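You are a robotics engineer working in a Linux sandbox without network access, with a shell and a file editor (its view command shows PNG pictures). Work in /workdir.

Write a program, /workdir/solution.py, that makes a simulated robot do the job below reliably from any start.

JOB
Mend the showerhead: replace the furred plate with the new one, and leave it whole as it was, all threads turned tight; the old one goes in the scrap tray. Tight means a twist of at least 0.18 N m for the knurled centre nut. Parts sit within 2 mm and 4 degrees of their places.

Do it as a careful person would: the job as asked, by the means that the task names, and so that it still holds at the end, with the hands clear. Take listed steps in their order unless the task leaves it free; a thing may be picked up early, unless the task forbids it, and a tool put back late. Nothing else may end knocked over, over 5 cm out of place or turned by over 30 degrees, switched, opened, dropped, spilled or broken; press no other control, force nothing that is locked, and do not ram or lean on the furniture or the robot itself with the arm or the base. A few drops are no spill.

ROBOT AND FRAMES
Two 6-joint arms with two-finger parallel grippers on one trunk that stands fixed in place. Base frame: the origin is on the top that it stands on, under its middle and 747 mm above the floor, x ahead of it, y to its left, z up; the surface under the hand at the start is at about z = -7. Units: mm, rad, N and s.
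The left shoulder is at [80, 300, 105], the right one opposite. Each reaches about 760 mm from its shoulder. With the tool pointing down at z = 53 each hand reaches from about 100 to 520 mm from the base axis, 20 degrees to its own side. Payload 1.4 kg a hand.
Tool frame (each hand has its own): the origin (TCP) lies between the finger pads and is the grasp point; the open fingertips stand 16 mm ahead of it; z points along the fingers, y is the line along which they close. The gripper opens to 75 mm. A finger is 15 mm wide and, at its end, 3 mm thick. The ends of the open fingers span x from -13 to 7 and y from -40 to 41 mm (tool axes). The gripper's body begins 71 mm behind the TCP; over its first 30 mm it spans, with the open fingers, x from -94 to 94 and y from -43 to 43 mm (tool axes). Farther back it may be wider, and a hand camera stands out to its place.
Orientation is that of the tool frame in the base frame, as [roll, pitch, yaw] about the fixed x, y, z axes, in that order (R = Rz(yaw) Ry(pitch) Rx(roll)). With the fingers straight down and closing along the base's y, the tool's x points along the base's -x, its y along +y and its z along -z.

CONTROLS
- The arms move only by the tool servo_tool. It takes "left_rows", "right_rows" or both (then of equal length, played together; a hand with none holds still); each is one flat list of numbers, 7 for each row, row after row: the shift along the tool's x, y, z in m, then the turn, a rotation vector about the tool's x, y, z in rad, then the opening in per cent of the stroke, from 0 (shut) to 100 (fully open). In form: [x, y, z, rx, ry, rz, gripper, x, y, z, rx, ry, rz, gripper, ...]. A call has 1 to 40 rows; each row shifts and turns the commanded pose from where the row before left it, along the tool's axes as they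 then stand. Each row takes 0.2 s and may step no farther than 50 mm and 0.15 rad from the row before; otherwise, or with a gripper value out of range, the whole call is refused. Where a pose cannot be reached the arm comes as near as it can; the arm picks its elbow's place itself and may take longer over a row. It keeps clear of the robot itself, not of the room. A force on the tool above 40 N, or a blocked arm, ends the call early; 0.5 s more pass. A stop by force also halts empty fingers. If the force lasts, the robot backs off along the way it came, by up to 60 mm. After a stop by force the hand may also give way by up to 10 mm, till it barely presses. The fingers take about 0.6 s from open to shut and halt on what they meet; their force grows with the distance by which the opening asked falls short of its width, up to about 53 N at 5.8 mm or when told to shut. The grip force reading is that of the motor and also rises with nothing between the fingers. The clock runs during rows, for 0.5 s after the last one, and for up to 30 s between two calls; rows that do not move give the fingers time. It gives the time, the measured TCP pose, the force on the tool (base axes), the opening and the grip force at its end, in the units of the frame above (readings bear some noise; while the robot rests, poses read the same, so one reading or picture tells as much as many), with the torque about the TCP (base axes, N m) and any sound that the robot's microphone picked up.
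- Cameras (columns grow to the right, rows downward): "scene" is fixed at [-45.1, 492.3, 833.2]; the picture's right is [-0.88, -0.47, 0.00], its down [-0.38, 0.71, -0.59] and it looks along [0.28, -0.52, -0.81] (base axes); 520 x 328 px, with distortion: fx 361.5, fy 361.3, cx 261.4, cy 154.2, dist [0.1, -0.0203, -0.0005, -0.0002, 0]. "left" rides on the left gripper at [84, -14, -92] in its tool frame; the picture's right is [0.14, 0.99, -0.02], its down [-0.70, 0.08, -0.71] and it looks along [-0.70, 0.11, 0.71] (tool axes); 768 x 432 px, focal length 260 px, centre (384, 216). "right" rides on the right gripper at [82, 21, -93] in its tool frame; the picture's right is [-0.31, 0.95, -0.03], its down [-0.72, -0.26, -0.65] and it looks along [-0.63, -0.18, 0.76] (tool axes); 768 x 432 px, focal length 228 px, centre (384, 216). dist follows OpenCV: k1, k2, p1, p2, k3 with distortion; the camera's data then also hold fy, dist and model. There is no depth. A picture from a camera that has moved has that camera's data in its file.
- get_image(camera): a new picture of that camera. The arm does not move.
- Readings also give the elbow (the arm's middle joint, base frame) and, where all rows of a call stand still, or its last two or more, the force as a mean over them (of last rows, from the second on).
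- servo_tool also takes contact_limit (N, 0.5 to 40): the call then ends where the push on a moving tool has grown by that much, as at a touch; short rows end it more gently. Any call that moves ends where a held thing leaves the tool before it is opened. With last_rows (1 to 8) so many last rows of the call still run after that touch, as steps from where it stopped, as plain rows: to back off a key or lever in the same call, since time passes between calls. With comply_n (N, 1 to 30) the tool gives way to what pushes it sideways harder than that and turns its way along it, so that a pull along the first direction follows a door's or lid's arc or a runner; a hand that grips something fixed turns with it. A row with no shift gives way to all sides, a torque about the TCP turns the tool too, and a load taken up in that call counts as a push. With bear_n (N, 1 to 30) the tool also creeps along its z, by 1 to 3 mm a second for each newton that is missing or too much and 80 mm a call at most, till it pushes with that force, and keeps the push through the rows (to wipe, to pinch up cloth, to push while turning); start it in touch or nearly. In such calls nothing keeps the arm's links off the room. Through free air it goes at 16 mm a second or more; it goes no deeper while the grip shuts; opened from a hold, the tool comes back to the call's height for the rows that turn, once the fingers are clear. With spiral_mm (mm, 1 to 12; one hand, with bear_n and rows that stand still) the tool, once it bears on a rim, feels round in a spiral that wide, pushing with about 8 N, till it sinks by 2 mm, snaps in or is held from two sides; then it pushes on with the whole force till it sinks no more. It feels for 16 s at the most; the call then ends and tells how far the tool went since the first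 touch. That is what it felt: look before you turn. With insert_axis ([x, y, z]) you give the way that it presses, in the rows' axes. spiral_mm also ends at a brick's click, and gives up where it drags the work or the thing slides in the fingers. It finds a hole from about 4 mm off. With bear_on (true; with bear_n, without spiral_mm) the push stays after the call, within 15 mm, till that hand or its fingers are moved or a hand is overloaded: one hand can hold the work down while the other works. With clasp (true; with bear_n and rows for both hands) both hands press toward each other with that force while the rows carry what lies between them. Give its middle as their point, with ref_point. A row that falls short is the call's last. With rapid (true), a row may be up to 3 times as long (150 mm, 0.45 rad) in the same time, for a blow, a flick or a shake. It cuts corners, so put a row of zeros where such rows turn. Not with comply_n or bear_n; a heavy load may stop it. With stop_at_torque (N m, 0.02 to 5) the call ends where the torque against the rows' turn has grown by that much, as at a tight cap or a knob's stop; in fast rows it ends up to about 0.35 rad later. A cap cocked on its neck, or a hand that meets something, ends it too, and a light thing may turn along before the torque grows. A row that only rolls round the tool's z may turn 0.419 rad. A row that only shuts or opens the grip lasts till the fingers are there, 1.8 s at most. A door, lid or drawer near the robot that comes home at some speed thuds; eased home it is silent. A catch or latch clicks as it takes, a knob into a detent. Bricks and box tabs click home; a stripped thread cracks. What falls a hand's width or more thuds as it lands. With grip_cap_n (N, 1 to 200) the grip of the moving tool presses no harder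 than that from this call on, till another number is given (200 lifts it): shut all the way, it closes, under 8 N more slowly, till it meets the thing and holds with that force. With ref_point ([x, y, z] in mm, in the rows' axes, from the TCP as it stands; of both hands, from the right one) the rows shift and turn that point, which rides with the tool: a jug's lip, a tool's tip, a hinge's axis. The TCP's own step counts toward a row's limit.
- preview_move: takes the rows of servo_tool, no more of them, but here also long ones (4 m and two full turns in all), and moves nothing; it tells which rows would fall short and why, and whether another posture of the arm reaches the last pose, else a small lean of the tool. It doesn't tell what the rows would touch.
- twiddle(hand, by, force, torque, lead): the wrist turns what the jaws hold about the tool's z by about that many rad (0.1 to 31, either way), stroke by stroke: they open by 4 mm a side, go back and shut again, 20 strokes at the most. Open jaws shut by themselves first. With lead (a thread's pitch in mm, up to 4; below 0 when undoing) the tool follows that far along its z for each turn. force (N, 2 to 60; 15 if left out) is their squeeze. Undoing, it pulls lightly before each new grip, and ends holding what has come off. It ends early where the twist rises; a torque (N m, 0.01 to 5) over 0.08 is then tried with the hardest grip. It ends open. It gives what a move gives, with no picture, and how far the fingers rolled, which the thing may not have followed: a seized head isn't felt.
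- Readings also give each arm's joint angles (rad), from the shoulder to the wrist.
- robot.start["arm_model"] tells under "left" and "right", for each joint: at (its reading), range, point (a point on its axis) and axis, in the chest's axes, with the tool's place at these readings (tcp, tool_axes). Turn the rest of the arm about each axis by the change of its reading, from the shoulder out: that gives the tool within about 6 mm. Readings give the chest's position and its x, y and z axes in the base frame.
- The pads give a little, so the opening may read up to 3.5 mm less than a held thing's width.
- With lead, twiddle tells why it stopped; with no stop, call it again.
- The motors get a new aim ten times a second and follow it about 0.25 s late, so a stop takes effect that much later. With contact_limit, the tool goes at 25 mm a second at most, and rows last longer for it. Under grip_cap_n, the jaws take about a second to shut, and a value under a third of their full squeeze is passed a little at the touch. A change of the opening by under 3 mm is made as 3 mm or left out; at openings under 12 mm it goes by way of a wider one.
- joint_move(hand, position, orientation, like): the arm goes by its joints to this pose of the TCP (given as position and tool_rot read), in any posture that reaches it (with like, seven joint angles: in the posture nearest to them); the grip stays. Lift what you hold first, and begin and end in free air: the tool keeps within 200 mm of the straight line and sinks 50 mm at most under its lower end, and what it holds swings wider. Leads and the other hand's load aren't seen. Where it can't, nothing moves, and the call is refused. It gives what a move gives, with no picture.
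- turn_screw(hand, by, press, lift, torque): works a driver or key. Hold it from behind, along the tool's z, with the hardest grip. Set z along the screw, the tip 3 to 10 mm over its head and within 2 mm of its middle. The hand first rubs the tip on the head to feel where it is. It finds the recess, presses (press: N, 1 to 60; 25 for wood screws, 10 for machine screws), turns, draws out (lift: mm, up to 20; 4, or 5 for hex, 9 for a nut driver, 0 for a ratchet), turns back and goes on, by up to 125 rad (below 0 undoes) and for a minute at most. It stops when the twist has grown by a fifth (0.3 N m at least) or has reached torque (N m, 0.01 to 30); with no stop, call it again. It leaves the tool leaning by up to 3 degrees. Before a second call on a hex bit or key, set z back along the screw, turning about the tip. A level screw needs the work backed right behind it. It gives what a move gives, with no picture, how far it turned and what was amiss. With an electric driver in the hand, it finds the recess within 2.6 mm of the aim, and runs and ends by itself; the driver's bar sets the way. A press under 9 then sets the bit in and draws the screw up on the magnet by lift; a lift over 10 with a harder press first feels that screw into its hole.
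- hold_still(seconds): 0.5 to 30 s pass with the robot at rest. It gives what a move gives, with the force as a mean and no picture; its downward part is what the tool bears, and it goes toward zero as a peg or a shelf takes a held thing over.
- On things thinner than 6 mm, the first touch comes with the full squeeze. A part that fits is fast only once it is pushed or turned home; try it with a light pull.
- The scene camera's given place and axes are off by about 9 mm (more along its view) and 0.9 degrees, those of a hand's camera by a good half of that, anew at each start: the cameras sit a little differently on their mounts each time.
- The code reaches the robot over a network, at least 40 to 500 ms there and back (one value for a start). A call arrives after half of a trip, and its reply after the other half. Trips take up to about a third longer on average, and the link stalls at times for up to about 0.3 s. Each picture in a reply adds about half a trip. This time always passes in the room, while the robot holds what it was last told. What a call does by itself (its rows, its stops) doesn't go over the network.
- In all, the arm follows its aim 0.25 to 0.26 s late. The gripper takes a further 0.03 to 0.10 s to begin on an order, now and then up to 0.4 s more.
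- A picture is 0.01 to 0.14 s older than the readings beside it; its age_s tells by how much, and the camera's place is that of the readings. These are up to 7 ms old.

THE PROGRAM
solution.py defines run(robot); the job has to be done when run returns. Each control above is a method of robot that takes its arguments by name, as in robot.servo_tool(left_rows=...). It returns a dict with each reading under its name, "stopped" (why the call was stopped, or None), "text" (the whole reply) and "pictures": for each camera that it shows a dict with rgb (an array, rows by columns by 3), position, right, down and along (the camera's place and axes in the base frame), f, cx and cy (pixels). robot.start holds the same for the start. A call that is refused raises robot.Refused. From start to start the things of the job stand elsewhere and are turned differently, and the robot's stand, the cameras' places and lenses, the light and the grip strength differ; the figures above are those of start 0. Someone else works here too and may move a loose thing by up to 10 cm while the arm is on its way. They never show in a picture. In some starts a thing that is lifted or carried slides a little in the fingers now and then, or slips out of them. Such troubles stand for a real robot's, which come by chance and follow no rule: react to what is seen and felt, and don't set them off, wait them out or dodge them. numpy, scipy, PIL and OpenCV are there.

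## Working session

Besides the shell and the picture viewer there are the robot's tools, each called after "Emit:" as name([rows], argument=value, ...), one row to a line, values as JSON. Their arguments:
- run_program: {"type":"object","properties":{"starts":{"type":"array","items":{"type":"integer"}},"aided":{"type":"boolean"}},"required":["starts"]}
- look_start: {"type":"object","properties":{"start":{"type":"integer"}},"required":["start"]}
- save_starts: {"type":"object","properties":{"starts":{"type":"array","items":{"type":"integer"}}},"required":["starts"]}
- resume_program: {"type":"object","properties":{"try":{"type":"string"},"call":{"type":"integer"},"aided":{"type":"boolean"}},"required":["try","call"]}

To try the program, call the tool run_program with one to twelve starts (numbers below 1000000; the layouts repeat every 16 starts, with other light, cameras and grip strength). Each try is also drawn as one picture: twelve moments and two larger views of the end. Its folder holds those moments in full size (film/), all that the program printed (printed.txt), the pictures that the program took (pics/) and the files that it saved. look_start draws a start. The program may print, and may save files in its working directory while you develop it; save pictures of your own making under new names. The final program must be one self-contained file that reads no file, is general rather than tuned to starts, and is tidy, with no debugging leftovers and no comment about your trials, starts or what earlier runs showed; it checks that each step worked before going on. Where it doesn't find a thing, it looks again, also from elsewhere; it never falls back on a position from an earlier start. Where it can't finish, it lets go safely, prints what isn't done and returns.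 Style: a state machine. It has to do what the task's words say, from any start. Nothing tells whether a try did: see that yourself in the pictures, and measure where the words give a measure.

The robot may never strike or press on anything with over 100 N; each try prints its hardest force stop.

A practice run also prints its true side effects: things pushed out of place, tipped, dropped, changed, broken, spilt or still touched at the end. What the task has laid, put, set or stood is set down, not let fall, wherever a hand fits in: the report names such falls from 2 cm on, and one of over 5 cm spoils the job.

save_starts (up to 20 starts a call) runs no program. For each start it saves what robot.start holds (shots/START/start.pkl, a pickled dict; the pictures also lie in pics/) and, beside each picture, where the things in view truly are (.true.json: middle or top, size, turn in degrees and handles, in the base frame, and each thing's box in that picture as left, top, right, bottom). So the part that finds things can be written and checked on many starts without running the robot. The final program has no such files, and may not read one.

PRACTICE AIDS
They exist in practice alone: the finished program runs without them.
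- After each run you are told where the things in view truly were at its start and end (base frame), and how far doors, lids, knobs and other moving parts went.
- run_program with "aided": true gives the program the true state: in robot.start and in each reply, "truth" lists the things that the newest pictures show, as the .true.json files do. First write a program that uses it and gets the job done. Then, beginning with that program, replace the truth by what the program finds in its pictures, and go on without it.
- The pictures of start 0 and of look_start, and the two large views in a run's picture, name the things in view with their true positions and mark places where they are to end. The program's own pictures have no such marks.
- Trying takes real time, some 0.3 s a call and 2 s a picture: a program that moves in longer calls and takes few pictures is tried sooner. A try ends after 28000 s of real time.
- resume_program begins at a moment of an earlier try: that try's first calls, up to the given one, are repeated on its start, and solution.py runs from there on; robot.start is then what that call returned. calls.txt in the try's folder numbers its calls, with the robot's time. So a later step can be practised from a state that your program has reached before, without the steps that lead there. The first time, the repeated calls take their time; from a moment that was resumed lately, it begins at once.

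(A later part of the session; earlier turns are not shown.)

Emit:
run_program(starts=[8,9,10,11,12,13,14,15,25,41], aided=true)

```text
start 8: the program ran to its end; ended at 792 s after 418 calls; force stops 0; side effects: none; picture: runs/015_start8/film.png
truly, at the start (base frame, mm): new plate middle [305.0, 233.0, 1.0], turned -109.0 degrees; knurled centre nut middle [332.0, 44.0, 71.0], turned 135.0 degrees; furred plate middle [332.0, 44.0, 53.0], turned -80.0 degrees; scrap tray top [370.0, -342.0, -4.0], turned -49.0 degrees; scrap tray middle [370.0, -342.0, 4.0], turned -49.0 degrees; cream cleaner middle [547.0, 596.0, 92.0], turned -91.0 degrees; leaflet middle [602.0, -21.0, 115.0], turned -66.0 degrees; polishing cloth middle [760.0, -445.0, 2.0], turned -86.0 degrees
truly, at the end (base frame, mm): new plate middle [331.0, 45.0, 53.0], turned -57.0 degrees; knurled centre nut middle [332.0, 44.0, 70.0], turned -71.0 degrees; furred plate middle [363.0, -346.0, 5.0], turned 101.0 degrees; scrap tray top [370.0, -342.0, -4.0], turned -49.0 degrees; scrap tray middle [370.0, -342.0, 4.0], turned -49.0 degrees
truly, parts that move: cream cleaner flip lid turns from 0 (shut) to 150 (open) degrees: -0 at the start, -0 to -0 on the way, -0 at the end
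The showerhead is mended.

start 9: the program ran to its end; ended at 856 s after 465 calls; force stops 0; side effects: none; picture: runs/015_start9/film.png
truly, at the start (base frame, mm): new plate middle [165.0, -6.0, 2.0], turned 7.0 degrees; knurled centre nut middle [299.0, 79.0, 83.0], turned -107.0 degrees; furred plate middle [299.0, 79.0, 62.0], turned -75.0 degrees; scrap tray top [340.0, -311.0, -4.0], turned -75.0 degrees; scrap tray middle [340.0, -311.0, 4.0], turned -75.0 degrees; leaflet middle [561.0, 42.0, 120.0], turned -69.0 degrees; cream cleaner middle [479.0, 594.0, 89.0], turned -41.0 degrees; polishing cloth middle [771.0, -382.0, 2.0], turned -81.0 degrees
truly, at the end (base frame, mm): new plate middle [298.0, 80.0, 62.0], turned 112.0 degrees; knurled centre nut middle [299.0, 79.0, 82.0], turned -27.0 degrees; furred plate middle [336.0, -321.0, 6.0], turned 93.0 degrees; scrap tray top [340.0, -311.0, -4.0], turned -75.0 degrees; scrap tray middle [340.0, -311.0, 4.0], turned -75.0 degrees
truly, parts that move: cream cleaner flip lid turns from 0 (shut) to 150 (open) degrees: -0 at the start, -0 to -0 on the way, -0 at the end
The showerhead is mended.

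start 10: the program ran to its end; ended at 842 s after 459 calls; force stops 0; side effects: none; picture: runs/015_start10/film.png
truly, at the start (base frame, mm): new plate middle [149.0, 156.0, 4.0], turned -71.0 degrees; knurled centre nut middle [339.0, 22.0, 80.0], turned -115.0 degrees; furred plate middle [339.0, 22.0, 60.0], turned -93.0 degrees; scrap tray top [324.0, -347.0, -2.0], turned -118.0 degrees; scrap tray middle [324.0, -347.0, 6.0], turned -118.0 degrees; leaflet middle [574.0, 7.0, 136.0], turned -94.0 degrees; polishing cloth middle [652.0, -553.0, 4.0], turned -99.0 degrees; cream cleaner middle [708.0, 551.0, 99.0], turned -24.0 degrees
truly, at the end (base frame, mm): new plate middle [339.0, 23.0, 60.0], turned 54.0 degrees; knurled centre nut middle [339.0, 22.0, 78.0], turned -61.0 degrees; furred plate middle [319.0, -348.0, 8.0], turned 92.0 degrees; scrap tray top [324.0, -347.0, -2.0], turned -118.0 degrees; scrap tray middle [324.0, -347.0, 6.0], turned -118.0 degrees
The showerhead is mended.

start 11: the program ran to its end; ended at 821 s after 453 calls; force stops 0; side effects: none; picture: runs/015_start11/film.png
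truly, at the start (base frame, mm): new plate middle [250.0, 211.0, 2.0], turned -3.0 degrees; knurled centre nut middle [371.0, 72.0, 73.0], turned 90.0 degrees; furred plate middle [371.0, 72.0, 55.0], turned -100.0 degrees; scrap tray top [264.0, -253.0, -3.0], turned -126.0 degrees; scrap tray middle [264.0, -253.0, 6.0], turned -126.0 degrees; leaflet middle [580.0, -28.0, 130.0], turned -104.0 degrees; polishing cloth middle [614.0, -533.0, 3.0], turned -106.0 degrees
truly, at the end (base frame, mm): new plate middle [370.0, 72.0, 55.0], turned 68.0 degrees; knurled centre nut middle [371.0, 72.0, 72.0], turned -28.0 degrees; furred plate middle [268.0, -266.0, 6.0], turned 91.0 degrees; scrap tray middle [264.0, -253.0, 6.0], turned -126.0 degrees; polishing cloth middle [614.0, -533.0, 3.0], turned -106.0 degrees
The showerhead is mended.

start 12: the program ran to its end; ended at 782 s after 469 calls; force stops 0; side effects: none; picture: runs/015_start12/film.png
truly, at the start (base frame, mm): new plate middle [235.0, -196.0, 5.0], turned -87.0 degrees; knurled centre nut middle [347.0, 77.0, 84.0], turned -122.0 degrees; furred plate middle [347.0, 77.0, 64.0], turned -102.0 degrees; scrap tray top [391.0, 362.0, -2.0], turned -109.0 degrees; scrap tray middle [391.0, 362.0, 8.0], turned -109.0 degrees; leaflet middle [564.0, -152.0, 124.0], turned -83.0 degrees; polishing cloth middle [559.0, -547.0, 4.0], turned -108.0 degrees; cream cleaner middle [795.0, 434.0, 99.0], turned -86.0 degrees; cream cleaner flip lid middle [795.0, 434.0, 209.0], turned to -0.0 degrees (shut 0.0, open 150.0)
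truly, at the end (base frame, mm): new plate middle [347.0, 77.0, 64.0], turned 66.0 degrees; knurled centre nut middle [347.0, 77.0, 83.0], turned -66.0 degrees; furred plate middle [386.0, 363.0, 9.0], turned -134.0 degrees; scrap tray top [391.0, 362.0, -2.0], turned -109.0 degrees; scrap tray middle [391.0, 362.0, 8.0], turned -109.0 degrees; polishing cloth middle [559.0, -547.0, 4.0], turned -108.0 degrees
truly, parts that move: cream cleaner flip lid turns from 0 (shut) to 150 (open) degrees: -0 at the start, -0 to -0 on the way, -0 at the end
The showerhead is mended.

start 13: the program ran to its end; ended at 702 s after 444 calls; force stops 0; side effects: none; picture: runs/015_start13/film.png
truly, at the start (base frame, mm): new plate middle [299.0, 190.0, 8.0], turned 25.0 degrees; knurled centre nut middle [360.0, 25.0, 82.0], turned 74.0 degrees; furred plate middle [360.0, 25.0, 62.0], turned -94.0 degrees; scrap tray top [358.0, -305.0, 2.0], turned -88.0 degrees; scrap tray middle [358.0, -305.0, 11.0], turned -88.0 degrees; leaflet middle [660.0, 4.0, 131.0], turned -82.0 degrees; polishing cloth middle [663.0, -554.0, 8.0], turned -100.0 degrees
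truly, at the end (base frame, mm): new plate middle [361.0, 24.0, 62.0], turned 70.0 degrees; knurled centre nut middle [360.0, 25.0, 80.0], turned -89.0 degrees; furred plate middle [351.0, -308.0, 12.0], turned 94.0 degrees; scrap tray top [358.0, -305.0, 2.0], turned -88.0 degrees; scrap tray middle [358.0, -305.0, 11.0], turned -88.0 degrees
Trouble while taking the new plate: the new plate is not where it was.
The showerhead is mended.

start 14: the program ran to its end; ended at 777 s after 472 calls; force stops 0; side effects: none; picture: runs/015_start14/film.png
truly, at the start (base frame, mm): new plate middle [284.0, 190.0, 4.0], turned 28.0 degrees; knurled centre nut middle [323.0, 28.0, 78.0], turned -92.0 degrees; furred plate middle [323.0, 28.0, 59.0], turned -104.0 degrees; scrap tray top [268.0, -300.0, -2.0], turned -68.0 degrees; scrap tray middle [268.0, -300.0, 6.0], turned -68.0 degrees; polishing cloth middle [518.0, -597.0, 4.0], turned -110.0 degrees; leaflet middle [599.0, -11.0, 132.0], turned -104.0 degrees; cream cleaner middle [729.0, 437.0, 98.0], turned -131.0 degrees; cream cleaner flip lid middle [729.0, 437.0, 208.0], turned to -0.0 degrees (shut 0.0, open 150.0)
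truly, at the end (base frame, mm): new plate middle [323.0, 29.0, 59.0], turned 90.0 degrees; knurled centre nut middle [323.0, 28.0, 77.0], turned -95.0 degrees; furred plate middle [264.0, -307.0, 8.0], turned 68.0 degrees; scrap tray top [268.0, -300.0, -2.0], turned -68.0 degrees; scrap tray middle [268.0, -300.0, 6.0], turned -68.0 degrees; polishing cloth middle [518.0, -597.0, 4.0], turned -110.0 degrees
truly, parts that move: cream cleaner flip lid turns from 0 (shut) to 150 (open) degrees: -0 at the start, -0 to -0 on the way, -0 at the end
Trouble while taking the furred plate: the furred plate is not where it was.
Trouble while laying the furred plate in the tray: the furred plate slipped out of the fingers.
The showerhead is mended.

start 15: the program ran to its end; ended at 867 s after 432 calls; force stops 0; side effects: none; picture: runs/015_start15/film.png
truly, at the start (base frame, mm): new plate middle [199.0, 216.0, 8.0], turned 71.0 degrees; knurled centre nut middle [351.0, 128.0, 78.0], turned -89.0 degrees; furred plate middle [351.0, 128.0, 61.0], turned -89.0 degrees; scrap tray top [375.0, -232.0, 3.0], turned -116.0 degrees; scrap tray middle [375.0, -232.0, 12.0], turned -116.0 degrees; leaflet middle [604.0, 102.0, 128.0], turned -79.0 degrees; polishing cloth middle [704.0, -419.0, 9.0], turned -95.0 degrees
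truly, at the end (base frame, mm): new plate middle [351.0, 127.0, 61.0], turned -175.0 degrees; knurled centre nut middle [351.0, 128.0, 78.0], turned -33.0 degrees; furred plate middle [370.0, -246.0, 12.0], turned 103.0 degrees; scrap tray middle [375.0, -232.0, 12.0], turned -116.0 degrees
truly, parts that move: cream cleaner flip lid turns from 0 (shut) to 150 (open) degrees: -0 at the start, -0 to -0 on the way, -0 at the end
Trouble while taking the new plate: the new plate is not where it was.
The showerhead is mended.

start 25: the program ran to its end; ended at 785 s after 489 calls; force stops 0; side effects: none; picture: runs/015_start25/film.png
truly, at the start (base frame, mm): new plate middle [165.0, -6.0, 2.0], turned 7.0 degrees; knurled centre nut middle [299.0, 79.0, 83.0], turned -107.0 degrees; furred plate middle [299.0, 79.0, 62.0], turned -75.0 degrees; scrap tray top [340.0, -311.0, -4.0], turned -75.0 degrees; scrap tray middle [340.0, -311.0, 4.0], turned -75.0 degrees; leaflet middle [561.0, 42.0, 120.0], turned -69.0 degrees; cream cleaner middle [479.0, 594.0, 89.0], turned -41.0 degrees; polishing cloth middle [771.0, -382.0, 2.0], turned -81.0 degrees
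truly, at the end (base frame, mm): new plate middle [298.0, 80.0, 62.0], turned 115.0 degrees; knurled centre nut middle [299.0, 79.0, 82.0], turned -36.0 degrees; furred plate middle [335.0, -312.0, 6.0], turned 14.0 degrees; scrap tray top [340.0, -311.0, -4.0], turned -75.0 degrees; scrap tray middle [340.0, -311.0, 4.0], turned -75.0 degrees; cream cleaner middle [479.0, 594.0, 89.0], turned -41.0 degrees
truly, parts that move: cream cleaner flip lid turns from 0 (shut) to 150 (open) degrees: -0 at the start, -0 to -0 on the way, -0 at the end
Trouble while taking the furred plate: the furred plate is not where it was.
The showerhead is mended.

start 41: the program ran to its end; ended at 966 s after 505 calls; force stops 0; side effects: none; picture: runs/015_start41/film.png
truly, at the start (base frame, mm): new plate middle [165.0, -6.0, 2.0], turned 7.0 degrees; knurled centre nut middle [299.0, 79.0, 83.0], turned -107.0 degrees; furred plate middle [299.0, 79.0, 62.0], turned -75.0 degrees; scrap tray top [340.0, -311.0, -4.0], turned -75.0 degrees; scrap tray middle [340.0, -311.0, 4.0], turned -75.0 degrees; leaflet middle [561.0, 42.0, 120.0], turned -69.0 degrees; cream cleaner middle [479.0, 594.0, 89.0], turned -41.0 degrees; polishing cloth middle [771.0, -382.0, 2.0], turned -81.0 degrees
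truly, at the end (base frame, mm): new plate middle [298.0, 79.0, 62.0], turned 116.0 degrees; knurled centre nut middle [299.0, 79.0, 82.0], turned 25.0 degrees; furred plate middle [334.0, -320.0, 6.0], turned 86.0 degrees; scrap tray top [340.0, -311.0, -4.0], turned -75.0 degrees; scrap tray middle [340.0, -311.0, 4.0], turned -75.0 degrees; cream cleaner middle [479.0, 594.0, 89.0], turned -41.0 degrees
truly, parts that move: cream cleaner flip lid turns from 0 (shut) to 150 (open) degrees: -0 at the start, -0 to -0 on the way, -0 at the end
Trouble while taking the furred plate: the furred plate is not where it was.
The showerhead is mended.
```

```bash
cd /workdir && wc -l dev/parts/* && python dev/summ.py 015 | cut -c1-260 | head -90
```

```text
   86 dev/parts/10_head.py
   87 dev/parts/20_view.py
  116 dev/parts/22_plate.py
   45 dev/parts/24_nut.py
   35 dev/parts/26_tray.py
  263 dev/parts/30_arm.py
  225 dev/parts/40_bench.py
  360 dev/parts/50_job.py
 1217 total
8: s 0.933/0.923 tab -5/0.931 tab -7 wn 30.23 hub (23.8 23.8 25) lay (-4 -1 -3) tau[-1.1 -0.0 -0.3] in[0.25 -0.21 -0.67] on[0.4 -1.6 -4.1] sta[-1.7 -1.1 -7.6] tq(0.2 0.33 0.34 0.45) nh 30.2>29.1 room(60 62)
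9: s 1.078/1.079 tab -9/1.083 tab -10 wn 35.29 hub (28.1 29 29) lay (-1 1 1) tau[-1.4 -1.4 0.1] in[-0.3 -1.4 -0.5] spi[-0.16 -0.70 -0.49] on[-0.46 -0.30 0.21] sta[-5.4 4.4 -3.8] tq(0.12 0.4) nh 29.9>28.1 room(60 37)
    slide 337 {nut [-0.26 0.18 0.56] [0.00 -0.00 -1.00] 1} {nut [1.9 -0.2 0.2] [0.00 -0.00 -1.00] 1}
10: s 1.000/1.015 tab -10/1.011 tab -9 wn 32.94 hub (26.6 26.6 27.7) lay (1 3 1) tau[-0.8 -1.1 -0.3] in[-0.08 -0.99 -0.41] on[-0.1 -0.4 -3.8] sta[-3.5 4.1 -5.2] tq(0.23 0.13 0.18 0.18 0.28 0.34 0.43) nh 31.5>29.6 room(62 64)
     451 left hand out of reach, approa row 1 (row 1: the arm can't take that pose from this posture; short by 0.0 mm and 0.052 rad)
11: s 0.944/0.936 tab -4/0.958 tab -8 wn 31.13 hub (25.1 25.1 23.9) lay (-2 2 1) tau[-2.8 -1.9 -0.0] in[0.40 -0.60 -0.16] on[0.2 -0.7 -5.1] sta[3.5 -1.3 -5.8] tq(0.12 0.27 0.49) nh 29.6>28.9 room(64 63)
12: s 1.067/1.068 tab -6/1.071 tab -7 wn 34.95 hub (28.4 27.5 27) lay (-1 1 2) tau[-1.0 -2.6 -0.3] in[0.3 -0.9 -1.4] on[0.8 0.0 -3.2] sta[1.0 -3.3 -2.4] tq(0.01 0.09 0.18 0.36 0.4) nh 30.6>29.5 room(60 61)
    slide 285 {new plate [0.6 0.2 18.4] [-0.00 0.00 -1.00] 1} {new plate [-0.4 0.1 23.4] [0.03 0.01 -1.00] 1}
13: s 0.978/0.959 tab 6/0.990 tab -0 wn 32.26 hub (26.4 26.4 25.8) lay (-5 -2 -3) tau[-1.5 -0.9 -0.1] in[0.6 0.7 27.8] spi[-1.4 -2.1 0.5] on[0.0 1.0 -5.4] sta[1.3 -5.0 -8.2] tq(0.13 0.33 0.45) nh 31.4>29.8 room(61 61)
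    TROUBLE 253 the new plate is not where it was
14: s 0.989/0.989 tab -5/1.001 tab -7 wn 32.65 hub (26.7 26.2 25.8 26.7) lay (-1 4 -1) tau[-1.4 -1.1 0.0] in[0.39 0.08 -0.09] on[1.3 -1.2 -5.6] sta[3.8 -1.4 -8.4] tq(0.19 0.39 0.46) nh 30.7>28.7 room(61 61)
    TROUBLE 216 the furred plate is not where it was
    TROUBLE 231 the furred plate slipped out of the fingers
15: s 0.944/0.925 tab 6/0.949 tab 1 wn 30.89 hub (25.5 25.5 25.5) lay (-5 -1 -4) tau[-1.5 -2.0 -0.3] in[-0.2 -1.2 -0.7] on[0.9 -0.8 -2.2] sta[-1.6 0.6 -9.8] tq(0.06 0.13 0.33 0.35 0.36 0.42) nh 29.1>29.8 room(63 62)
    TROUBLE 259 the new plate is not where it was
25: s 1.078/1.067 tab -7/1.085 tab -11 wn 35.36 hub (27.7 28 28.8) lay (-1 1 0) tau[0.3 -2.5 -0.3] in[0.38 -0.86 0.12] spi[1.6 -0.2 -2.8] on[0.8 -0.8 -2.6] sta[-6.6 2.7 -5.1] tq(0.12 0.16 0.26 0.3 0.32 0.39 0.5) nh 30.3>29.3 room(60 33)
    TROUBLE 235 the furred plate is not where it was
     481 left hand out of reach, approa row 1 (row 1: the arm can't take that pose from this posture; short by 0.0 mm and 0.052 rad)
41: s 1.078/1.071 tab -8/1.082 tab -10 wn 35.26 hub (28 28.8 29.1 29.1) lay (3 1 1 -0) tau[0.1 -2.5 -0.3] in[-0.1 -0.9 7.5] spi[0.37 -0.69 0.31] on[0.1 -0.2 -4.6] sta[-4.8 6.2 -5.8] tq(0.29 0.28 0.16 0.14 0.27 0.39 0.44) nh 30.0>28.8 room(60 31 31)
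    TROUBLE 227 the furred plate is not where it was
```

```bash
cd /workdir && cat dev/parts/10_head* dev/parts/20_view* dev/parts/22_plate* dev/parts/24_nut*
```

```text
"""Replace the furred plate of a showerhead with the new one.

The arms' readings are some millimetres and degrees off, so every grasp and
every fit is aimed with the hand's own camera from close by.  A pose found
that way is "apparent": it is valid for that arm in about that posture.
Lengths are in mm, angles in rad, forces in N and torques in N m.
"""
from collections import Counter
from dataclasses import dataclass
from enum import Enum

import cv2
import numpy as np
from scipy import fft
from scipy.optimize import least_squares
from scipy.spatial.transform import Rotation

UP = np.array([0.0, 0.0, 1.0])
NUT, OLD, NEW = "nut", "furred plate", "new plate"

# The parts at scale 1; heights count from a plate's nozzle face.
PLATE_RADIUS = 45.0
PLATE_THICKNESS = 6.0
NOZZLE_RINGS = ((21.0, 12), (30.0, 24), (39.0, 36))   # radius, count
HUB_WIDTH = 27.0
NUT_WIDTH = 33.6
NUT_HEIGHT = 16.0
NUT_TOP_RADIUS = 14.6
NUT_SEATED = 30.0          # the top of a nut that is run down
NUT_STARTED = 38.0         # the top of a nut that rests on the thread's first turn
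STUD_TOP = 25.0
HEAD_HEIGHT = 62.0         # of the face over the table, roughly
PITCH = 1.25
TRAY_RIM = 25.0
TRAY_SIZES = range(130, 176, 6)

# The hand, in its tool frame.
STROKE = 75.0
PAD_GIVE = 1.05
TIP_CORNER = np.array([7.2, 1.2, 16.0])   # of a shut finger, as the camera sees it

# How the work is done.  A "heading" is the hand's yaw against its arm's plane.
TRAVEL_HEIGHT = 140.0
REACH = 440.0              # from an arm's base, at table height
SWING = 1.4                # a stroke on the nut runs between -SWING and SWING
GRASP_OPENING = 56.0
LIGHT_GRIP, FIRM_GRIP = 22.0, 45.0
CONTACT_FORCE = 7.0        # more than the joints' friction shows in a vertical move
TIGHT_TORQUE = 0.4         # well over the 0.18 asked for, as friction blurs the reading


class Trouble(Exception):
    """A step did not work out."""


def turn(rotvec):
    return Rotation.from_rotvec(rotvec).as_matrix()


def rotvec_of(matrix):
    return Rotation.from_matrix(matrix).as_rotvec()


def norm(vector):
    return float(np.linalg.norm(vector))


def apart(a, b):
    """Distance as seen from above."""
    return np.linalg.norm(a[..., :2] - b[..., :2], axis=-1)


def angle_between(a, b):
    return float(np.arctan2(norm(np.cross(a, b)), a @ b))


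def swing(a, b):
    """The shortest rotation that takes unit vector a to unit vector b."""
    axis = np.cross(a, b)
    return turn(axis / max(norm(axis), 1e-9) * angle_between(a, b))


def blur(image, sigma):
    return cv2.GaussianBlur(image.astype(np.float32), (0, 0), sigma)


# --------------------------------------------------------------------- vision

class View:
    """A hand camera's picture, as log colours, with the pose it was taken from."""

    def __init__(self, picture, tcp, tool, width, mount_shift):
        self.log = np.log(picture["rgb"].astype(np.float32) + 8.0)
        self.tcp, self.tool, self.width = tcp, tool, width
        self.origin = np.asarray(picture["position"]) + tool @ mount_shift
        axes = np.column_stack([picture[k] for k in ("right", "down", "along")])
        self.axes = Rotation.from_matrix(axes).as_matrix()
        self.focal = picture["f"]
        self.middle = np.array([picture["cx"], picture["cy"]]) - 0.5
        fingers = np.array([[[10, side * (width / 2 + y), z] for y in (6, 9, 12) for side in (-1, 1)]
                            for z in (-30, -35, -40, -45)])
        self.grey = np.median(self.sample(tcp + fingers @ tool.T), axis=(0, 1))

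    def project(self, points):
        local = (points - self.origin) @ self.axes
        return local[..., :2] / np.maximum(local[..., 2:], 1.0) * self.focal + self.middle

    def sample(self, points):
        """Log colours at a 2-D array of points in space."""
        pixels = np.clip(self.project(points), -9, 9999).astype(np.float32)
        return cv2.remap(self.log, pixels, None, cv2.INTER_LINEAR,
                         borderMode=cv2.BORDER_REPLICATE)

    def shows(self, points):
        pixels = self.project(points)
        return ((pixels > 1) & (pixels < np.array(self.log.shape[1::-1]) - 2)).all(-1)

    def on_mat(self, points):
        """Where the green mat shows.  The grey fingers give the white balance."""
        green = np.array([-0.65, 1.0, -0.35])
        mat = max(np.percentile((self.log[::4, ::4] - self.grey) @ green, 80), 0.08)
        return (blur((self.sample(points) - self.grey) @ green, 1.0) > 0.45 * mat) & self.shows(points)


def plane_grid(centre, half, step, axes=np.eye(3)):
    """Points of a square on the plane spanned by the first two axes."""
    ticks = np.arange(-round(half / step), round(half / step) + 1) * step
    return centre + ticks[:, None, None] * axes[:, 0] + ticks[None, :, None] * axes[:, 1]


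def wedge_tip(contrast, mask):
    """Row and column of the top of a wedge, to a fraction of a pixel."""
    rows, cols = np.nonzero(mask)
    top = rows.min()
    level = 0.5 * np.median(contrast[top + 8:top + 24][mask[top + 8:top + 24]])
    near = cv2.dilate(mask.astype(np.uint8), np.ones((7, 7))) > 0
    solid = near & (contrast > level)
    top = np.argmax(solid.sum(1) >= 4)
    return np.array([top - 0.5, np.nonzero(solid[top:top + 4])[1].mean()])


def find_mount_shift(opened, shut):
    """How far the camera sits from its given place, in the tool frame.

    The two views differ only in the opening.  Returns None unless all three
    fingertips (two open, one shut) stand out and agree with each other.
    """
    step, half = 0.25, 70.0
    camera = (opened.origin - opened.tcp) @ opened.tool
    corner = TIP_CORNER * [1, 0, 1]
    ray = (corner - camera) * [1, 0, 1]
    axes = np.column_stack([np.cross(ray, [0, 1, 0]) / norm(ray), [0, 1, 0]])
    grid = plane_grid(corner, half, step, axes)[180:400]
    light = [blur(v.sample(v.tcp + grid @ v.tool.T), 1.5).max(-1) for v in (opened, shut)]
    change = light[1] - light[0]
    change -= np.median(change)
    tips = []
    for contrast, wanted in ((change, 2), (-change, 1)):
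        mask = cv2.morphologyEx((contrast > 0.15).astype(np.uint8), cv2.MORPH_OPEN, np.ones((5, 5)))
        count, labels, stats, _ = cv2.connectedComponentsWithStats(mask)
        wedges = [k for k in 1 + np.argsort(-stats[1:, 4])[:wanted]
                  if stats[k, 1] > 0 and stats[k, 3] > 30 and stats[k, 4] > 600]
        if len(wedges) < wanted:
            return None
        tips += [grid[0, 0] + axes @ wedge_tip(contrast, labels == k) * step for k in wedges]
    one, other, both = tips
    ratio = (opened.width + 2 * TIP_CORNER[1]) / norm(one - other)
    level = abs((one - other) @ axes[:, 0]) < 2.5
    if not (level and 0.7 < ratio < 1.35 and norm((one + other) / 2 - both) < 1.0):
        return None
    return corner - ((one + other + 2 * both) / 4 - camera) * ratio - camera


@dataclass
class Seen:
    """A round part: the middle and normal of a plate's nozzle face or the nut's top."""
    name: str
    centre: np.ndarray
    normal: np.ndarray
    quality: float = 1.0


NOZZLES = np.array([[radius * np.cos(a), radius * np.sin(a), 0.0]
                    for radius, count in NOZZLE_RINGS
                    for a in np.arange(count) * 2 * np.pi / count])


def nozzle_response(colours, step):
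    """Nozzles are bluer than the face around them, on the old plate and the new."""
    blue = colours[..., 2] - colours[..., 0]
    size = int(4.5 / step) * 2 + 1
    disc = cv2.getStructuringElement(cv2.MORPH_ELLIPSE, (size, size))
    dots = cv2.morphologyEx(blur(blue, 0.7 / step), cv2.MORPH_TOPHAT, disc)
    return blur(dots, 1.2 / step) - blur(dots, 2.4 / step)


def ring_candidates(view, centre, axes, half, scales):
    """Places on a plane that show rings of dots: (score, centre, scale, phase)."""
    grid = plane_grid(centre, half + 50, 1.0, axes)
    dots = nozzle_response(view.sample(grid), 1.0) * view.shows(grid)
    dots /= np.sqrt(blur(dots ** 2, 4.0)) + 0.003
    size = fft.next_fast_len(len(grid))
    spectrum = fft.fft2(dots, (size, size))
    ticks = np.fft.fftfreq(size, 1 / size).astype(np.float32)
    radii = np.hypot(ticks[:, None], ticks[None, :])
    angles = np.arctan2(ticks[None, :], ticks[:, None])
    found = []
    for scale in scales:
        waves = []
        for radius, count in NOZZLE_RINGS[1:]:
            near = abs(radii - radius * scale) < 3
            ring = np.exp(-0.5 * (radii[near] - radius * scale) ** 2)
            kernel = np.zeros((size, size), np.complex64)
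            kernel[near] = ring / ring.sum() * np.exp(1j * count * angles[near])
            waves.append(fft.ifft2(spectrum * fft.fft2(kernel))[50:len(grid) - 50, 50:len(grid) - 50])
        score = np.sqrt(abs(waves[0]) * abs(waves[1]))
        for i, j in np.argwhere((score > 0.2) & (score == cv2.dilate(score, np.ones((15, 15))))):
            phases = (np.angle(waves[1][i, j]) + 2 * np.pi * np.arange(3)) / 36
            phase = max(phases, key=lambda a: np.cos(24 * a - np.angle(waves[0][i, j])))
            found.append((score[i, j], grid[i + 50, j + 50], scale, phase))
    return sorted(found, key=lambda candidate: -candidate[0])


def fit_plate(view, centre, axes, scale):
    """Refine a plate's pose on its nozzles.  None if too few of them agree."""
    step, half = 0.4, 50.0
    ticks = np.arange(-6, 7)
    cells = np.round((NOZZLES[:, :2] + half) / step).astype(int)
    for tolerance in (1.0, 0.5, 0.25, 0.2):
        grid = plane_grid(centre, half, step, axes * scale)
        dots = nozzle_response(view.sample(grid), step)
        model, spots = [], []
        for nozzle, (i, j) in zip(NOZZLES, cells):
            window = dots[i - 6:i + 7, j - 6:j + 7]
            a, b = np.unravel_index(window.argmax(), window.shape)
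            if 0 < a < 12 and 0 < b < 12 and window[a, b] > 0.005 and view.shows(grid[i, j]):
                weight = np.maximum(window - 0.6 * window[a, b], 0)
                shift = np.array([weight.sum(1) @ ticks, weight.sum(0) @ ticks]) / weight.sum()
                model.append(nozzle * scale)
                spots.append(grid[i, j] + axes[:, :2] @ shift * step * scale)
        if len(model) < 28:
            return None
        model, rays = np.array(model), np.array(spots) - view.origin

        def misses(x):
            frame = turn(x[3:] / 50) @ axes
            eye, along = (view.origin - centre - x[:3]) @ frame, rays @ frame
            return (eye - along * eye[2] / along[:, 2:] - model)[:, :2].ravel()

        fit = least_squares(misses, np.zeros(6), loss="cauchy", f_scale=tolerance, max_nfev=30)
        centre, axes = centre + fit.x[:3], turn(fit.x[3:] / 50) @ axes
    good = np.hypot(*fit.fun.reshape(-1, 2).T) < 0.55
    if good.sum() < 32:
        return None
    on = view.sample((centre + model[good] @ axes.T)[None])[0]
    beside = model[good] * (1 - 4.5 * scale / np.linalg.norm(model[good], axis=1))[:, None]
    red, green, blue = np.median(on - view.sample((centre + beside @ axes.T)[None])[0], axis=0)
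    if red < -0.03 and green - red > 0.07 and green > 0.5 * red:
        name = NEW
    elif red > 0 and blue > 0.06:
        name = OLD
    else:
        return None
    seen = Seen(name, centre, axes[:, 2], good.sum() / len(NOZZLES))
    seen.dbg = (red, green, blue, np.median(np.hypot(*fit.fun.reshape(-1, 2).T)[good]))  #DBG
    return seen


def find_plates(view, centre, half, scale, spread=0.11, normal=UP):
    """Plates whose faces lie about in the given plane, within half of centre."""
    axes = swing(UP, normal)
    steps = round(spread / 0.035)
    scales = scale * np.exp(0.035 * np.arange(-steps, steps + 1))
    plates, failures = [], 0
    for _, spot, size, phase in ring_candidates(view, centre, axes, half, scales):
        spot = view.origin + (spot - view.origin) * scale / size
        if any(angle_between(spot - view.origin, p.centre - view.origin) < 0.08 for p in plates):
            continue
        plate = fit_plate(view, spot, axes @ turn(UP * phase), scale)
        if plate:
            plate.score = _  #DBG
            plates.append(plate)
        else:
            failures += 1
            if failures == 10:
                break
    return plates


def circle_scores(colours, radii):
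    """For each radius, how well the edges around each pixel follow that circle."""
    light = blur(np.exp(0.5 * colours), 1.0)
    slopes = [cv2.Sobel(light, cv2.CV_32F, *order, scale=1 / 8) for order in ((0, 1), (1, 0))]
    edges = (slopes[0] + 1j * slopes[1]) ** 2
    power = abs(edges).sum(-1)
    edges = edges.sum(-1) / (0.5 * power + blur(power, 2.5) + 0.002)
    ticks = np.arange(-int(max(radii)) - 3, int(max(radii)) + 4)
    offsets = ticks[:, None] + 1j * ticks[None, :]
    scores = []
    for radius in radii:
        ring = np.exp(-0.5 * ((abs(offsets) - radius) / 0.7) ** 2)
        kernel = ring / ring.sum() * np.exp(2j * np.angle(offsets))
        scores.append(sum(cv2.filter2D(part(edges).astype(np.float32), -1, part(kernel))
                          for part in (np.real, np.imag)))
    return np.array(scores)


def fit_nut(view, centre, scale, normal=UP, half=6.0):
    """The nut's top, a circle of known size, within half of centre."""
    step, sizes = 0.4, np.arange(0.88, 1.13, 0.01)
    grid = plane_grid(centre, half + 20, step, swing(UP, normal))
    scores = circle_scores(view.sample(grid), NUT_TOP_RADIUS * scale * sizes / step)
    scores, grid = scores[:, 50:-50, 50:-50], grid[50:-50, 50:-50]
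    weight = np.maximum(scores - 0.9 * scores.max(), 0)
    if scores.max() < 0.3:
        return None
    weight /= weight.sum()
    spot, size = np.tensordot(weight.sum(0), grid), weight.sum((1, 2)) @ sizes
    return Seen(NUT, view.origin + (spot - view.origin) / size, normal, scores.max())


def find_nut(view, centre, half, scale):
    """The nut standing on the mat, with its top about level with centre."""
    step = 2.0
    grid = plane_grid(centre, half + 30, step)
    mat = view.on_mat(grid).astype(np.float32)
    radii = apart(plane_grid(np.zeros(3), 34, step), np.zeros(3)) / scale
    disc, ring = radii < 11, (radii > 21) & (radii < 30)
    score = cv2.filter2D(mat, -1, ring / ring.sum() - disc / disc.sum())
    peaks = (score > 0.55) & (score == cv2.dilate(score, np.ones((15, 15))))
    fits = [fit_nut(view, spot, scale) for spot in grid[peaks][np.argsort(-score[peaks])[:4]]]
    return max(filter(None, fits), key=lambda nut: nut.quality, default=None)
```

```bash
cd /workdir && cat dev/parts/26_tray* dev/parts/30_arm*
```

```text
@dataclass
class Tray:
    """The square, red scrap tray; its centre is level with the rim."""
    centre: np.ndarray
    size: float
    yaw: float
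    quality: float

    def room_around(self, point):
        """How far inside the rim a point lies."""
        return self.size / 2 - abs((point - self.centre) @ turn(UP * self.yaw))[..., :2].max(-1)


def find_tray(view, centre, half, sizes=TRAY_SIZES):
    """The square that covers the red and spares the mat; part of it may be hidden."""
    step = 3.0 if half < 200 else 6.0
    grid = plane_grid(centre, half + 120, step)
    colours = view.sample(grid) - view.grey
    red = (blur(colours[..., 0] - colours[..., 1], 0.7) > 0.45) & view.shows(grid)
    inside = (red - 2.0 * view.on_mat(grid) - 0.1 * ~red).astype(np.float32)
    prior = -1e-4 * apart(grid, centre) - (apart(grid, centre) > half)
    best = None
    for size in sizes:
        for yaw in np.radians(np.arange(0, 90, 5)):
            across = abs(plane_grid(np.zeros(3), 150, step) @ turn(UP * yaw)).max(-1)
            square = np.clip((size / 2 - across) / step + 0.5, 0, 1)
            border = (across < size / 2 + 20) - square
            score = cv2.filter2D(inside, -1, square) - cv2.filter2D(np.float32(red), -1, border)
            score = score / square.sum() + prior
            cell = np.unravel_index(score.argmax(), score.shape)
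            if score[cell] > (best.quality if best else 0.15):
                best = Tray(grid[cell], size, yaw, score[cell])
    return best


# --------------------------------------------------------------------- motion

class Chain:
    """The kinematics of an arm's six moving joints."""
    ELBOW, WRIST = 2, 3   # the joints that bound the reach of a hand that points down

    def __init__(self, model, chest):
        self.moving = [k for k, (low, high) in enumerate(model["range"]) if high > low]
        self.at, self.range, self.points, self.axes = (
            np.array(model[key])[self.moving] for key in ("at", "range", "point", "axis"))
        self.points += chest
        self.tcp = np.array(model["tcp"]) + chest
        self.tool = Rotation.from_matrix(np.transpose(model["tool_axes"])).as_matrix()

    def forward(self, angles):
        """The TCP, the tool's axes and the Jacobian."""
        frame, shift, axes, points = np.eye(3), np.zeros(3), [], []
        joints = turn(self.axes * (angles - self.at)[:, None])
        for joint, axis, point in zip(joints, self.axes, self.points):
            axes.append(frame @ axis)
            points.append(frame @ point + shift)
            frame, shift = frame @ joint, shift + frame @ (point - joint @ point)
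        tcp = frame @ self.tcp + shift
        return tcp, frame @ self.tool, np.hstack([np.cross(axes, tcp - points), axes]).T

    def overreach(self, tcp, tool, angles):
        """By how much the pose overstrains wrist or elbow, solved from the given angles."""
        weights = np.repeat([1.0, 200.0], 3)
        for _ in range(20):
            at, frame, jacobian = self.forward(angles)
            miss = weights * np.r_[tcp - at, rotvec_of(tool @ frame.T)]
            if norm(miss) < 0.1:
                return max(angles[self.WRIST] + 0.03 - self.range[self.WRIST, 1],
                           0.3 * (0.6 - angles[self.ELBOW]))
            jacobian *= weights[:, None]
            change = np.linalg.solve(jacobian.T @ jacobian + np.eye(6), jacobian.T @ miss)
            angles = angles + change * min(1.0, 0.4 / abs(change).max())
        return np.inf


class Link:
    """The robot with its newest readings."""

    def __init__(self, robot):
        self.robot, self.readings = robot, robot.start

    def call(self, control, **arguments):
        try:
            reply = getattr(self.robot, control)(**arguments)
        except self.robot.Refused as refusal:
            raise Trouble(f"{control} was refused: {refusal}") from refusal
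        if "left_position" in reply:
            self.readings = reply
        return reply


def rows_through(poses, step, angle_step):
    """Servo rows (mm and rad, in the tool's axes) that lead from pose to pose."""
    rows = []
    for (start, frame), (end, last) in zip(poses, poses[1:]):
        rotation = rotvec_of(frame.T @ last)
        count = int(max(norm(end - start) / step, norm(rotation) / angle_step)) + 1
        for k in range(count):
            rows.append(np.r_[(end - start) @ frame @ turn(rotation * k / count), rotation] / count)
    return rows


class Arm:
    """One arm.  Its tool's axes are "levelled": freed of the tilt in the readings."""

    def __init__(self, link, name):
        self.link, self.name = link, name
        start = link.robot.start
        self.chain = Chain(start["arm_model"][name], np.array(start["chest position"]))
        self.base = self.chain.points[0] * [1, 1, 0]
        self.side = np.sign(self.base[1])
        self.mount_shift = np.zeros(3)
        self.tilt_fix = np.zeros(3)   # a rotation vector in the axes of the arm's plane
        self.opening = STROKE
        self.load = None              # the held part as a Seen in the tool frame

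    # Readings and geometry

    def read(self, key):
        return np.array(self.link.readings[f"{self.name}_{key}"], float)

    @property
    def tcp(self):
        return self.read("position")

    @property
    def tool(self):
        return self.levelling(self.tcp) @ Rotation.from_euler("xyz", self.read("tool_rot")).as_matrix()

    @property
    def width(self):
        return float(self.read("gripper_width"))

    @property
    def twist(self):
        """The torque against a tightening turn."""
        return float(-self.read("torque") @ self.tool[:, 2])

    def azimuth(self, point):
        return np.arctan2(point[1] - self.base[1], point[0] - self.base[0])

    def polar(self, radius, azimuth, height):
        return self.base + [radius * np.cos(azimuth), radius * np.sin(azimuth), height]

    def levelling(self, point):
        return turn(turn(UP * self.azimuth(point)) @ self.tilt_fix)

    def level_on(self, plate):
        """Take a plate that lies flat, as just seen, for the true horizontal."""
        self.tilt_fix += rotvec_of(swing(plate.normal, UP)) @ turn(UP * self.azimuth(self.tcp))

    def pointing_down(self, point, heading, normal=UP):
        return swing(UP, normal) @ turn(UP * (self.azimuth(point) + heading)) @ np.diag([-1.0, 1, -1])

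    def heading(self, tcp, tool):
        ahead = -(swing(-tool[:, 2], UP) @ tool[:, 0]) @ turn(UP * self.azimuth(tcp))
        return np.arctan2(ahead[1], ahead[0])

    def leaned(self, tcp, tool):
        """The tool, leaned outward as far as the arm's reach demands."""
        chain, azimuth = self.chain, self.azimuth(tcp)
        guess = chain.at.copy()
        guess[0] += (azimuth - self.azimuth(chain.tcp)) * chain.axes[0, 2]
        guess[-1] += self.heading(tcp, tool) * chain.axes[-1, 2]
        for _ in range(10):
            excess = max(chain.overreach(tcp, frame, guess)
                         for frame in (tool, self.levelling(tcp).T @ tool))
            if excess < 0.005:
                break
            tool = turn(turn(UP * azimuth) @ [0, -0.6 * min(excess, 0.15), 0]) @ tool
        return tool

    def rows_to(self, poses, step=40.0, angle_step=0.145):
        poses = [(self.tcp, self.tool)] + [(tcp, self.leaned(tcp, tool)) for tcp, tool in poses]
        return rows_through([(tcp, self.levelling(tcp).T @ tool) for tcp, tool in poses], step, angle_step)

    def packed(self, rows):
        opening = 100 * self.opening / STROKE
        return {f"{self.name}_rows": [float(x) for row in rows
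                                      for x in (*row[:3] / 1000, *row[3:], opening)]}

    def clear_heading(self, tcp):
        """A heading in which the hand comes straight down on tcp, clear of the robot."""
        headings = self.side * np.array([0, -0.6, 0.6, -1.2, 1.2, -1.7, 1.7])
        for margin, height in ((25, 40), (12, 20), (4, 5)):
            for heading in headings:
                tool = self.pointing_down(tcp, heading)
                if angle_between(self.leaned(tcp + UP * height, tool)[:, 2], -UP) > 0.02:
                    continue
                around = margin * np.array([[1, 0, -0.3], [0, 1, -0.3], [-1, 0, -0.3], [0, -1, -0.3]])
                poses = [(tcp + shift, tool) for shift in (UP * 100, *around)]
                reply = self.link.call("preview_move", **self.packed(self.rows_to(poses, 2000, 4)))
                if "every row is in reach" in reply["text"]:
                    return heading
        return None

    # Plain moves

    def drive(self, rows, **options):
        """Run rows.  True if they ended at the touch or torque that the options ask for."""
        for first in range(0, len(rows), 40):
            reply = self.link.call("servo_tool", **self.packed(rows[first:first + 40]), **options)
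            if self.load and self.width < 0.6 * HUB_WIDTH:
                lost, self.load = self.load.name, None
                raise Trouble(f"the {lost} slipped out of the fingers")
            if reply["stopped"]:
                if options.keys() & {"stop_at_torque", "spiral_mm"}:
                    return True
                raise Trouble(f"the {self.name} arm was {reply['stopped']}")
        return False

    def settle(self, tcp, tool, tolerance=0.8, tries=6):
        """Close in on a pose in free air; each try takes up more of the joints' friction."""
        for _ in range(tries):
            self.drive(self.rows_to([(tcp, tool)], step=20))
            if apart(self.tcp, tcp) < tolerance and abs(self.tcp[2] - tcp[2]) < 1.5 * tolerance:
                break

    def travel(self, tcp, tool, height=lambda point: TRAVEL_HEIGHT):
        """Go across at the height that each point of the way needs, then straight to the pose."""
        start, level = self.tcp, min(self.tcp[2], tcp[2])
        first, last = self.heading(start, self.tool), self.heading(tcp, tool)
        nearest = min(apart(start, self.base), apart(tcp, self.base), 200)
        step = 15 if self.load else 35
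        way = []
        for share in np.linspace(0, 1, int(max(apart(start, tcp) / step, abs(last - first) / 0.1)) + 2):
            point = start + share * (tcp - start)
            point = self.polar(max(apart(point, self.base), nearest), self.azimuth(point), 0)
            point[2] = max(height(point), level)
            normal = -(1 - share) * self.tool[:, 2] - share * tool[:, 2]
            way.append((point, self.pointing_down(point, first + share * (last - first), normal)))
        poses = [way[0]]
        for (here, frame), (there, next_frame) in zip(way, way[1:]):
            if there[2] > here[2]:
                poses.append((np.r_[here[:2], there[2]], frame))
            elif there[2] < here[2]:
                poses.append((np.r_[there[:2], here[2]], next_frame))
            poses.append((there, next_frame))
        self.drive(self.rows_to([*poses, (tcp, tool)], 1.2 * step))

    def hover(self, point, heading=0.0, height=TRAVEL_HEIGHT):
        point = np.r_[point[:2], height]
        self.travel(point, self.pointing_down(point, heading))

    def park(self):
        self.hover(self.polar(200, 0.7 * self.side, 0), height=160)

    def touch(self, tcp, steer=True):
        """Go up or down toward tcp in steps till something holds the hand back.  False if nothing does."""
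        tool, way = self.tool, np.sign(tcp[2] - self.tcp[2])
        for _ in range(60):
            before = self.tcp
            if (tcp[2] - before[2]) * way < 1:
                return False
            sideways = np.clip(0.6 * (tcp - before)[:2], -1, 1) * steer
            self.drive(self.rows_to([(before + np.r_[sideways, 4 * way], tool if steer else self.tool)]))
            if -self.read("contact_force")[2] * way > CONTACT_FORCE and abs(self.tcp[2] - before[2]) < 2:
                break
        self.drive(self.rows_to([(self.tcp - UP * 5 * way, self.tool)]))
        return True

    def open(self, width=GRASP_OPENING):
        self.opening, self.load = width, None
        self.drive([np.zeros(6)])

    def shut(self, force=LIGHT_GRIP):
        self.opening = 0.0
        self.drive([np.zeros(6)] * 2, grip_cap_n=force)

    def look(self):
        picture = dict(self.link.call("get_image", camera=self.name)["pictures"][self.name])
        fix = self.levelling(self.tcp)
        picture.update({key: fix @ picture[key] for key in ("right", "down", "along")},
                       position=self.tcp + fix @ (picture["position"] - self.tcp))
        note("view", arm=self.name, tilt=self.tilt_fix.copy(), shift=self.mount_shift)  #DBG
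        return View(picture, self.tcp, self.tool, self.width, self.mount_shift)

    def calibrate(self):
        """Find the camera's place against the fingertips; two backgrounds have to agree."""
        shifts = []
        for radius, azimuth, heading in ((190, 0.6, 0), (190, 0.3, 0), (190, 0, 0), (190, -0.4, 0),
                                         (220, -0.8, -0.8), (250, -0.2, 1.4), (250, 0.3, 1.4),
                                         (250, 0.7, -1.2), (190, 0.9, -0.4)):
            self.hover(self.polar(radius, azimuth * self.side, 0), heading * self.side, 130)
            self.open(STROKE)
            opened = self.look()
            self.shut()
            shift = find_mount_shift(opened, self.look())
            note("mount", arm=self.name, shift=shift)  #DBG
            if shift is not None:
                shifts.append(shift)
                agreeing = [other for other in shifts if norm(other - shift) < 1.0]
                if len(agreeing) > 1:
                    self.mount_shift = self.mount_shift + np.mean(agreeing, axis=0)
                    return
        raise Trouble(f"the {self.name} camera does not show its fingertips")
```

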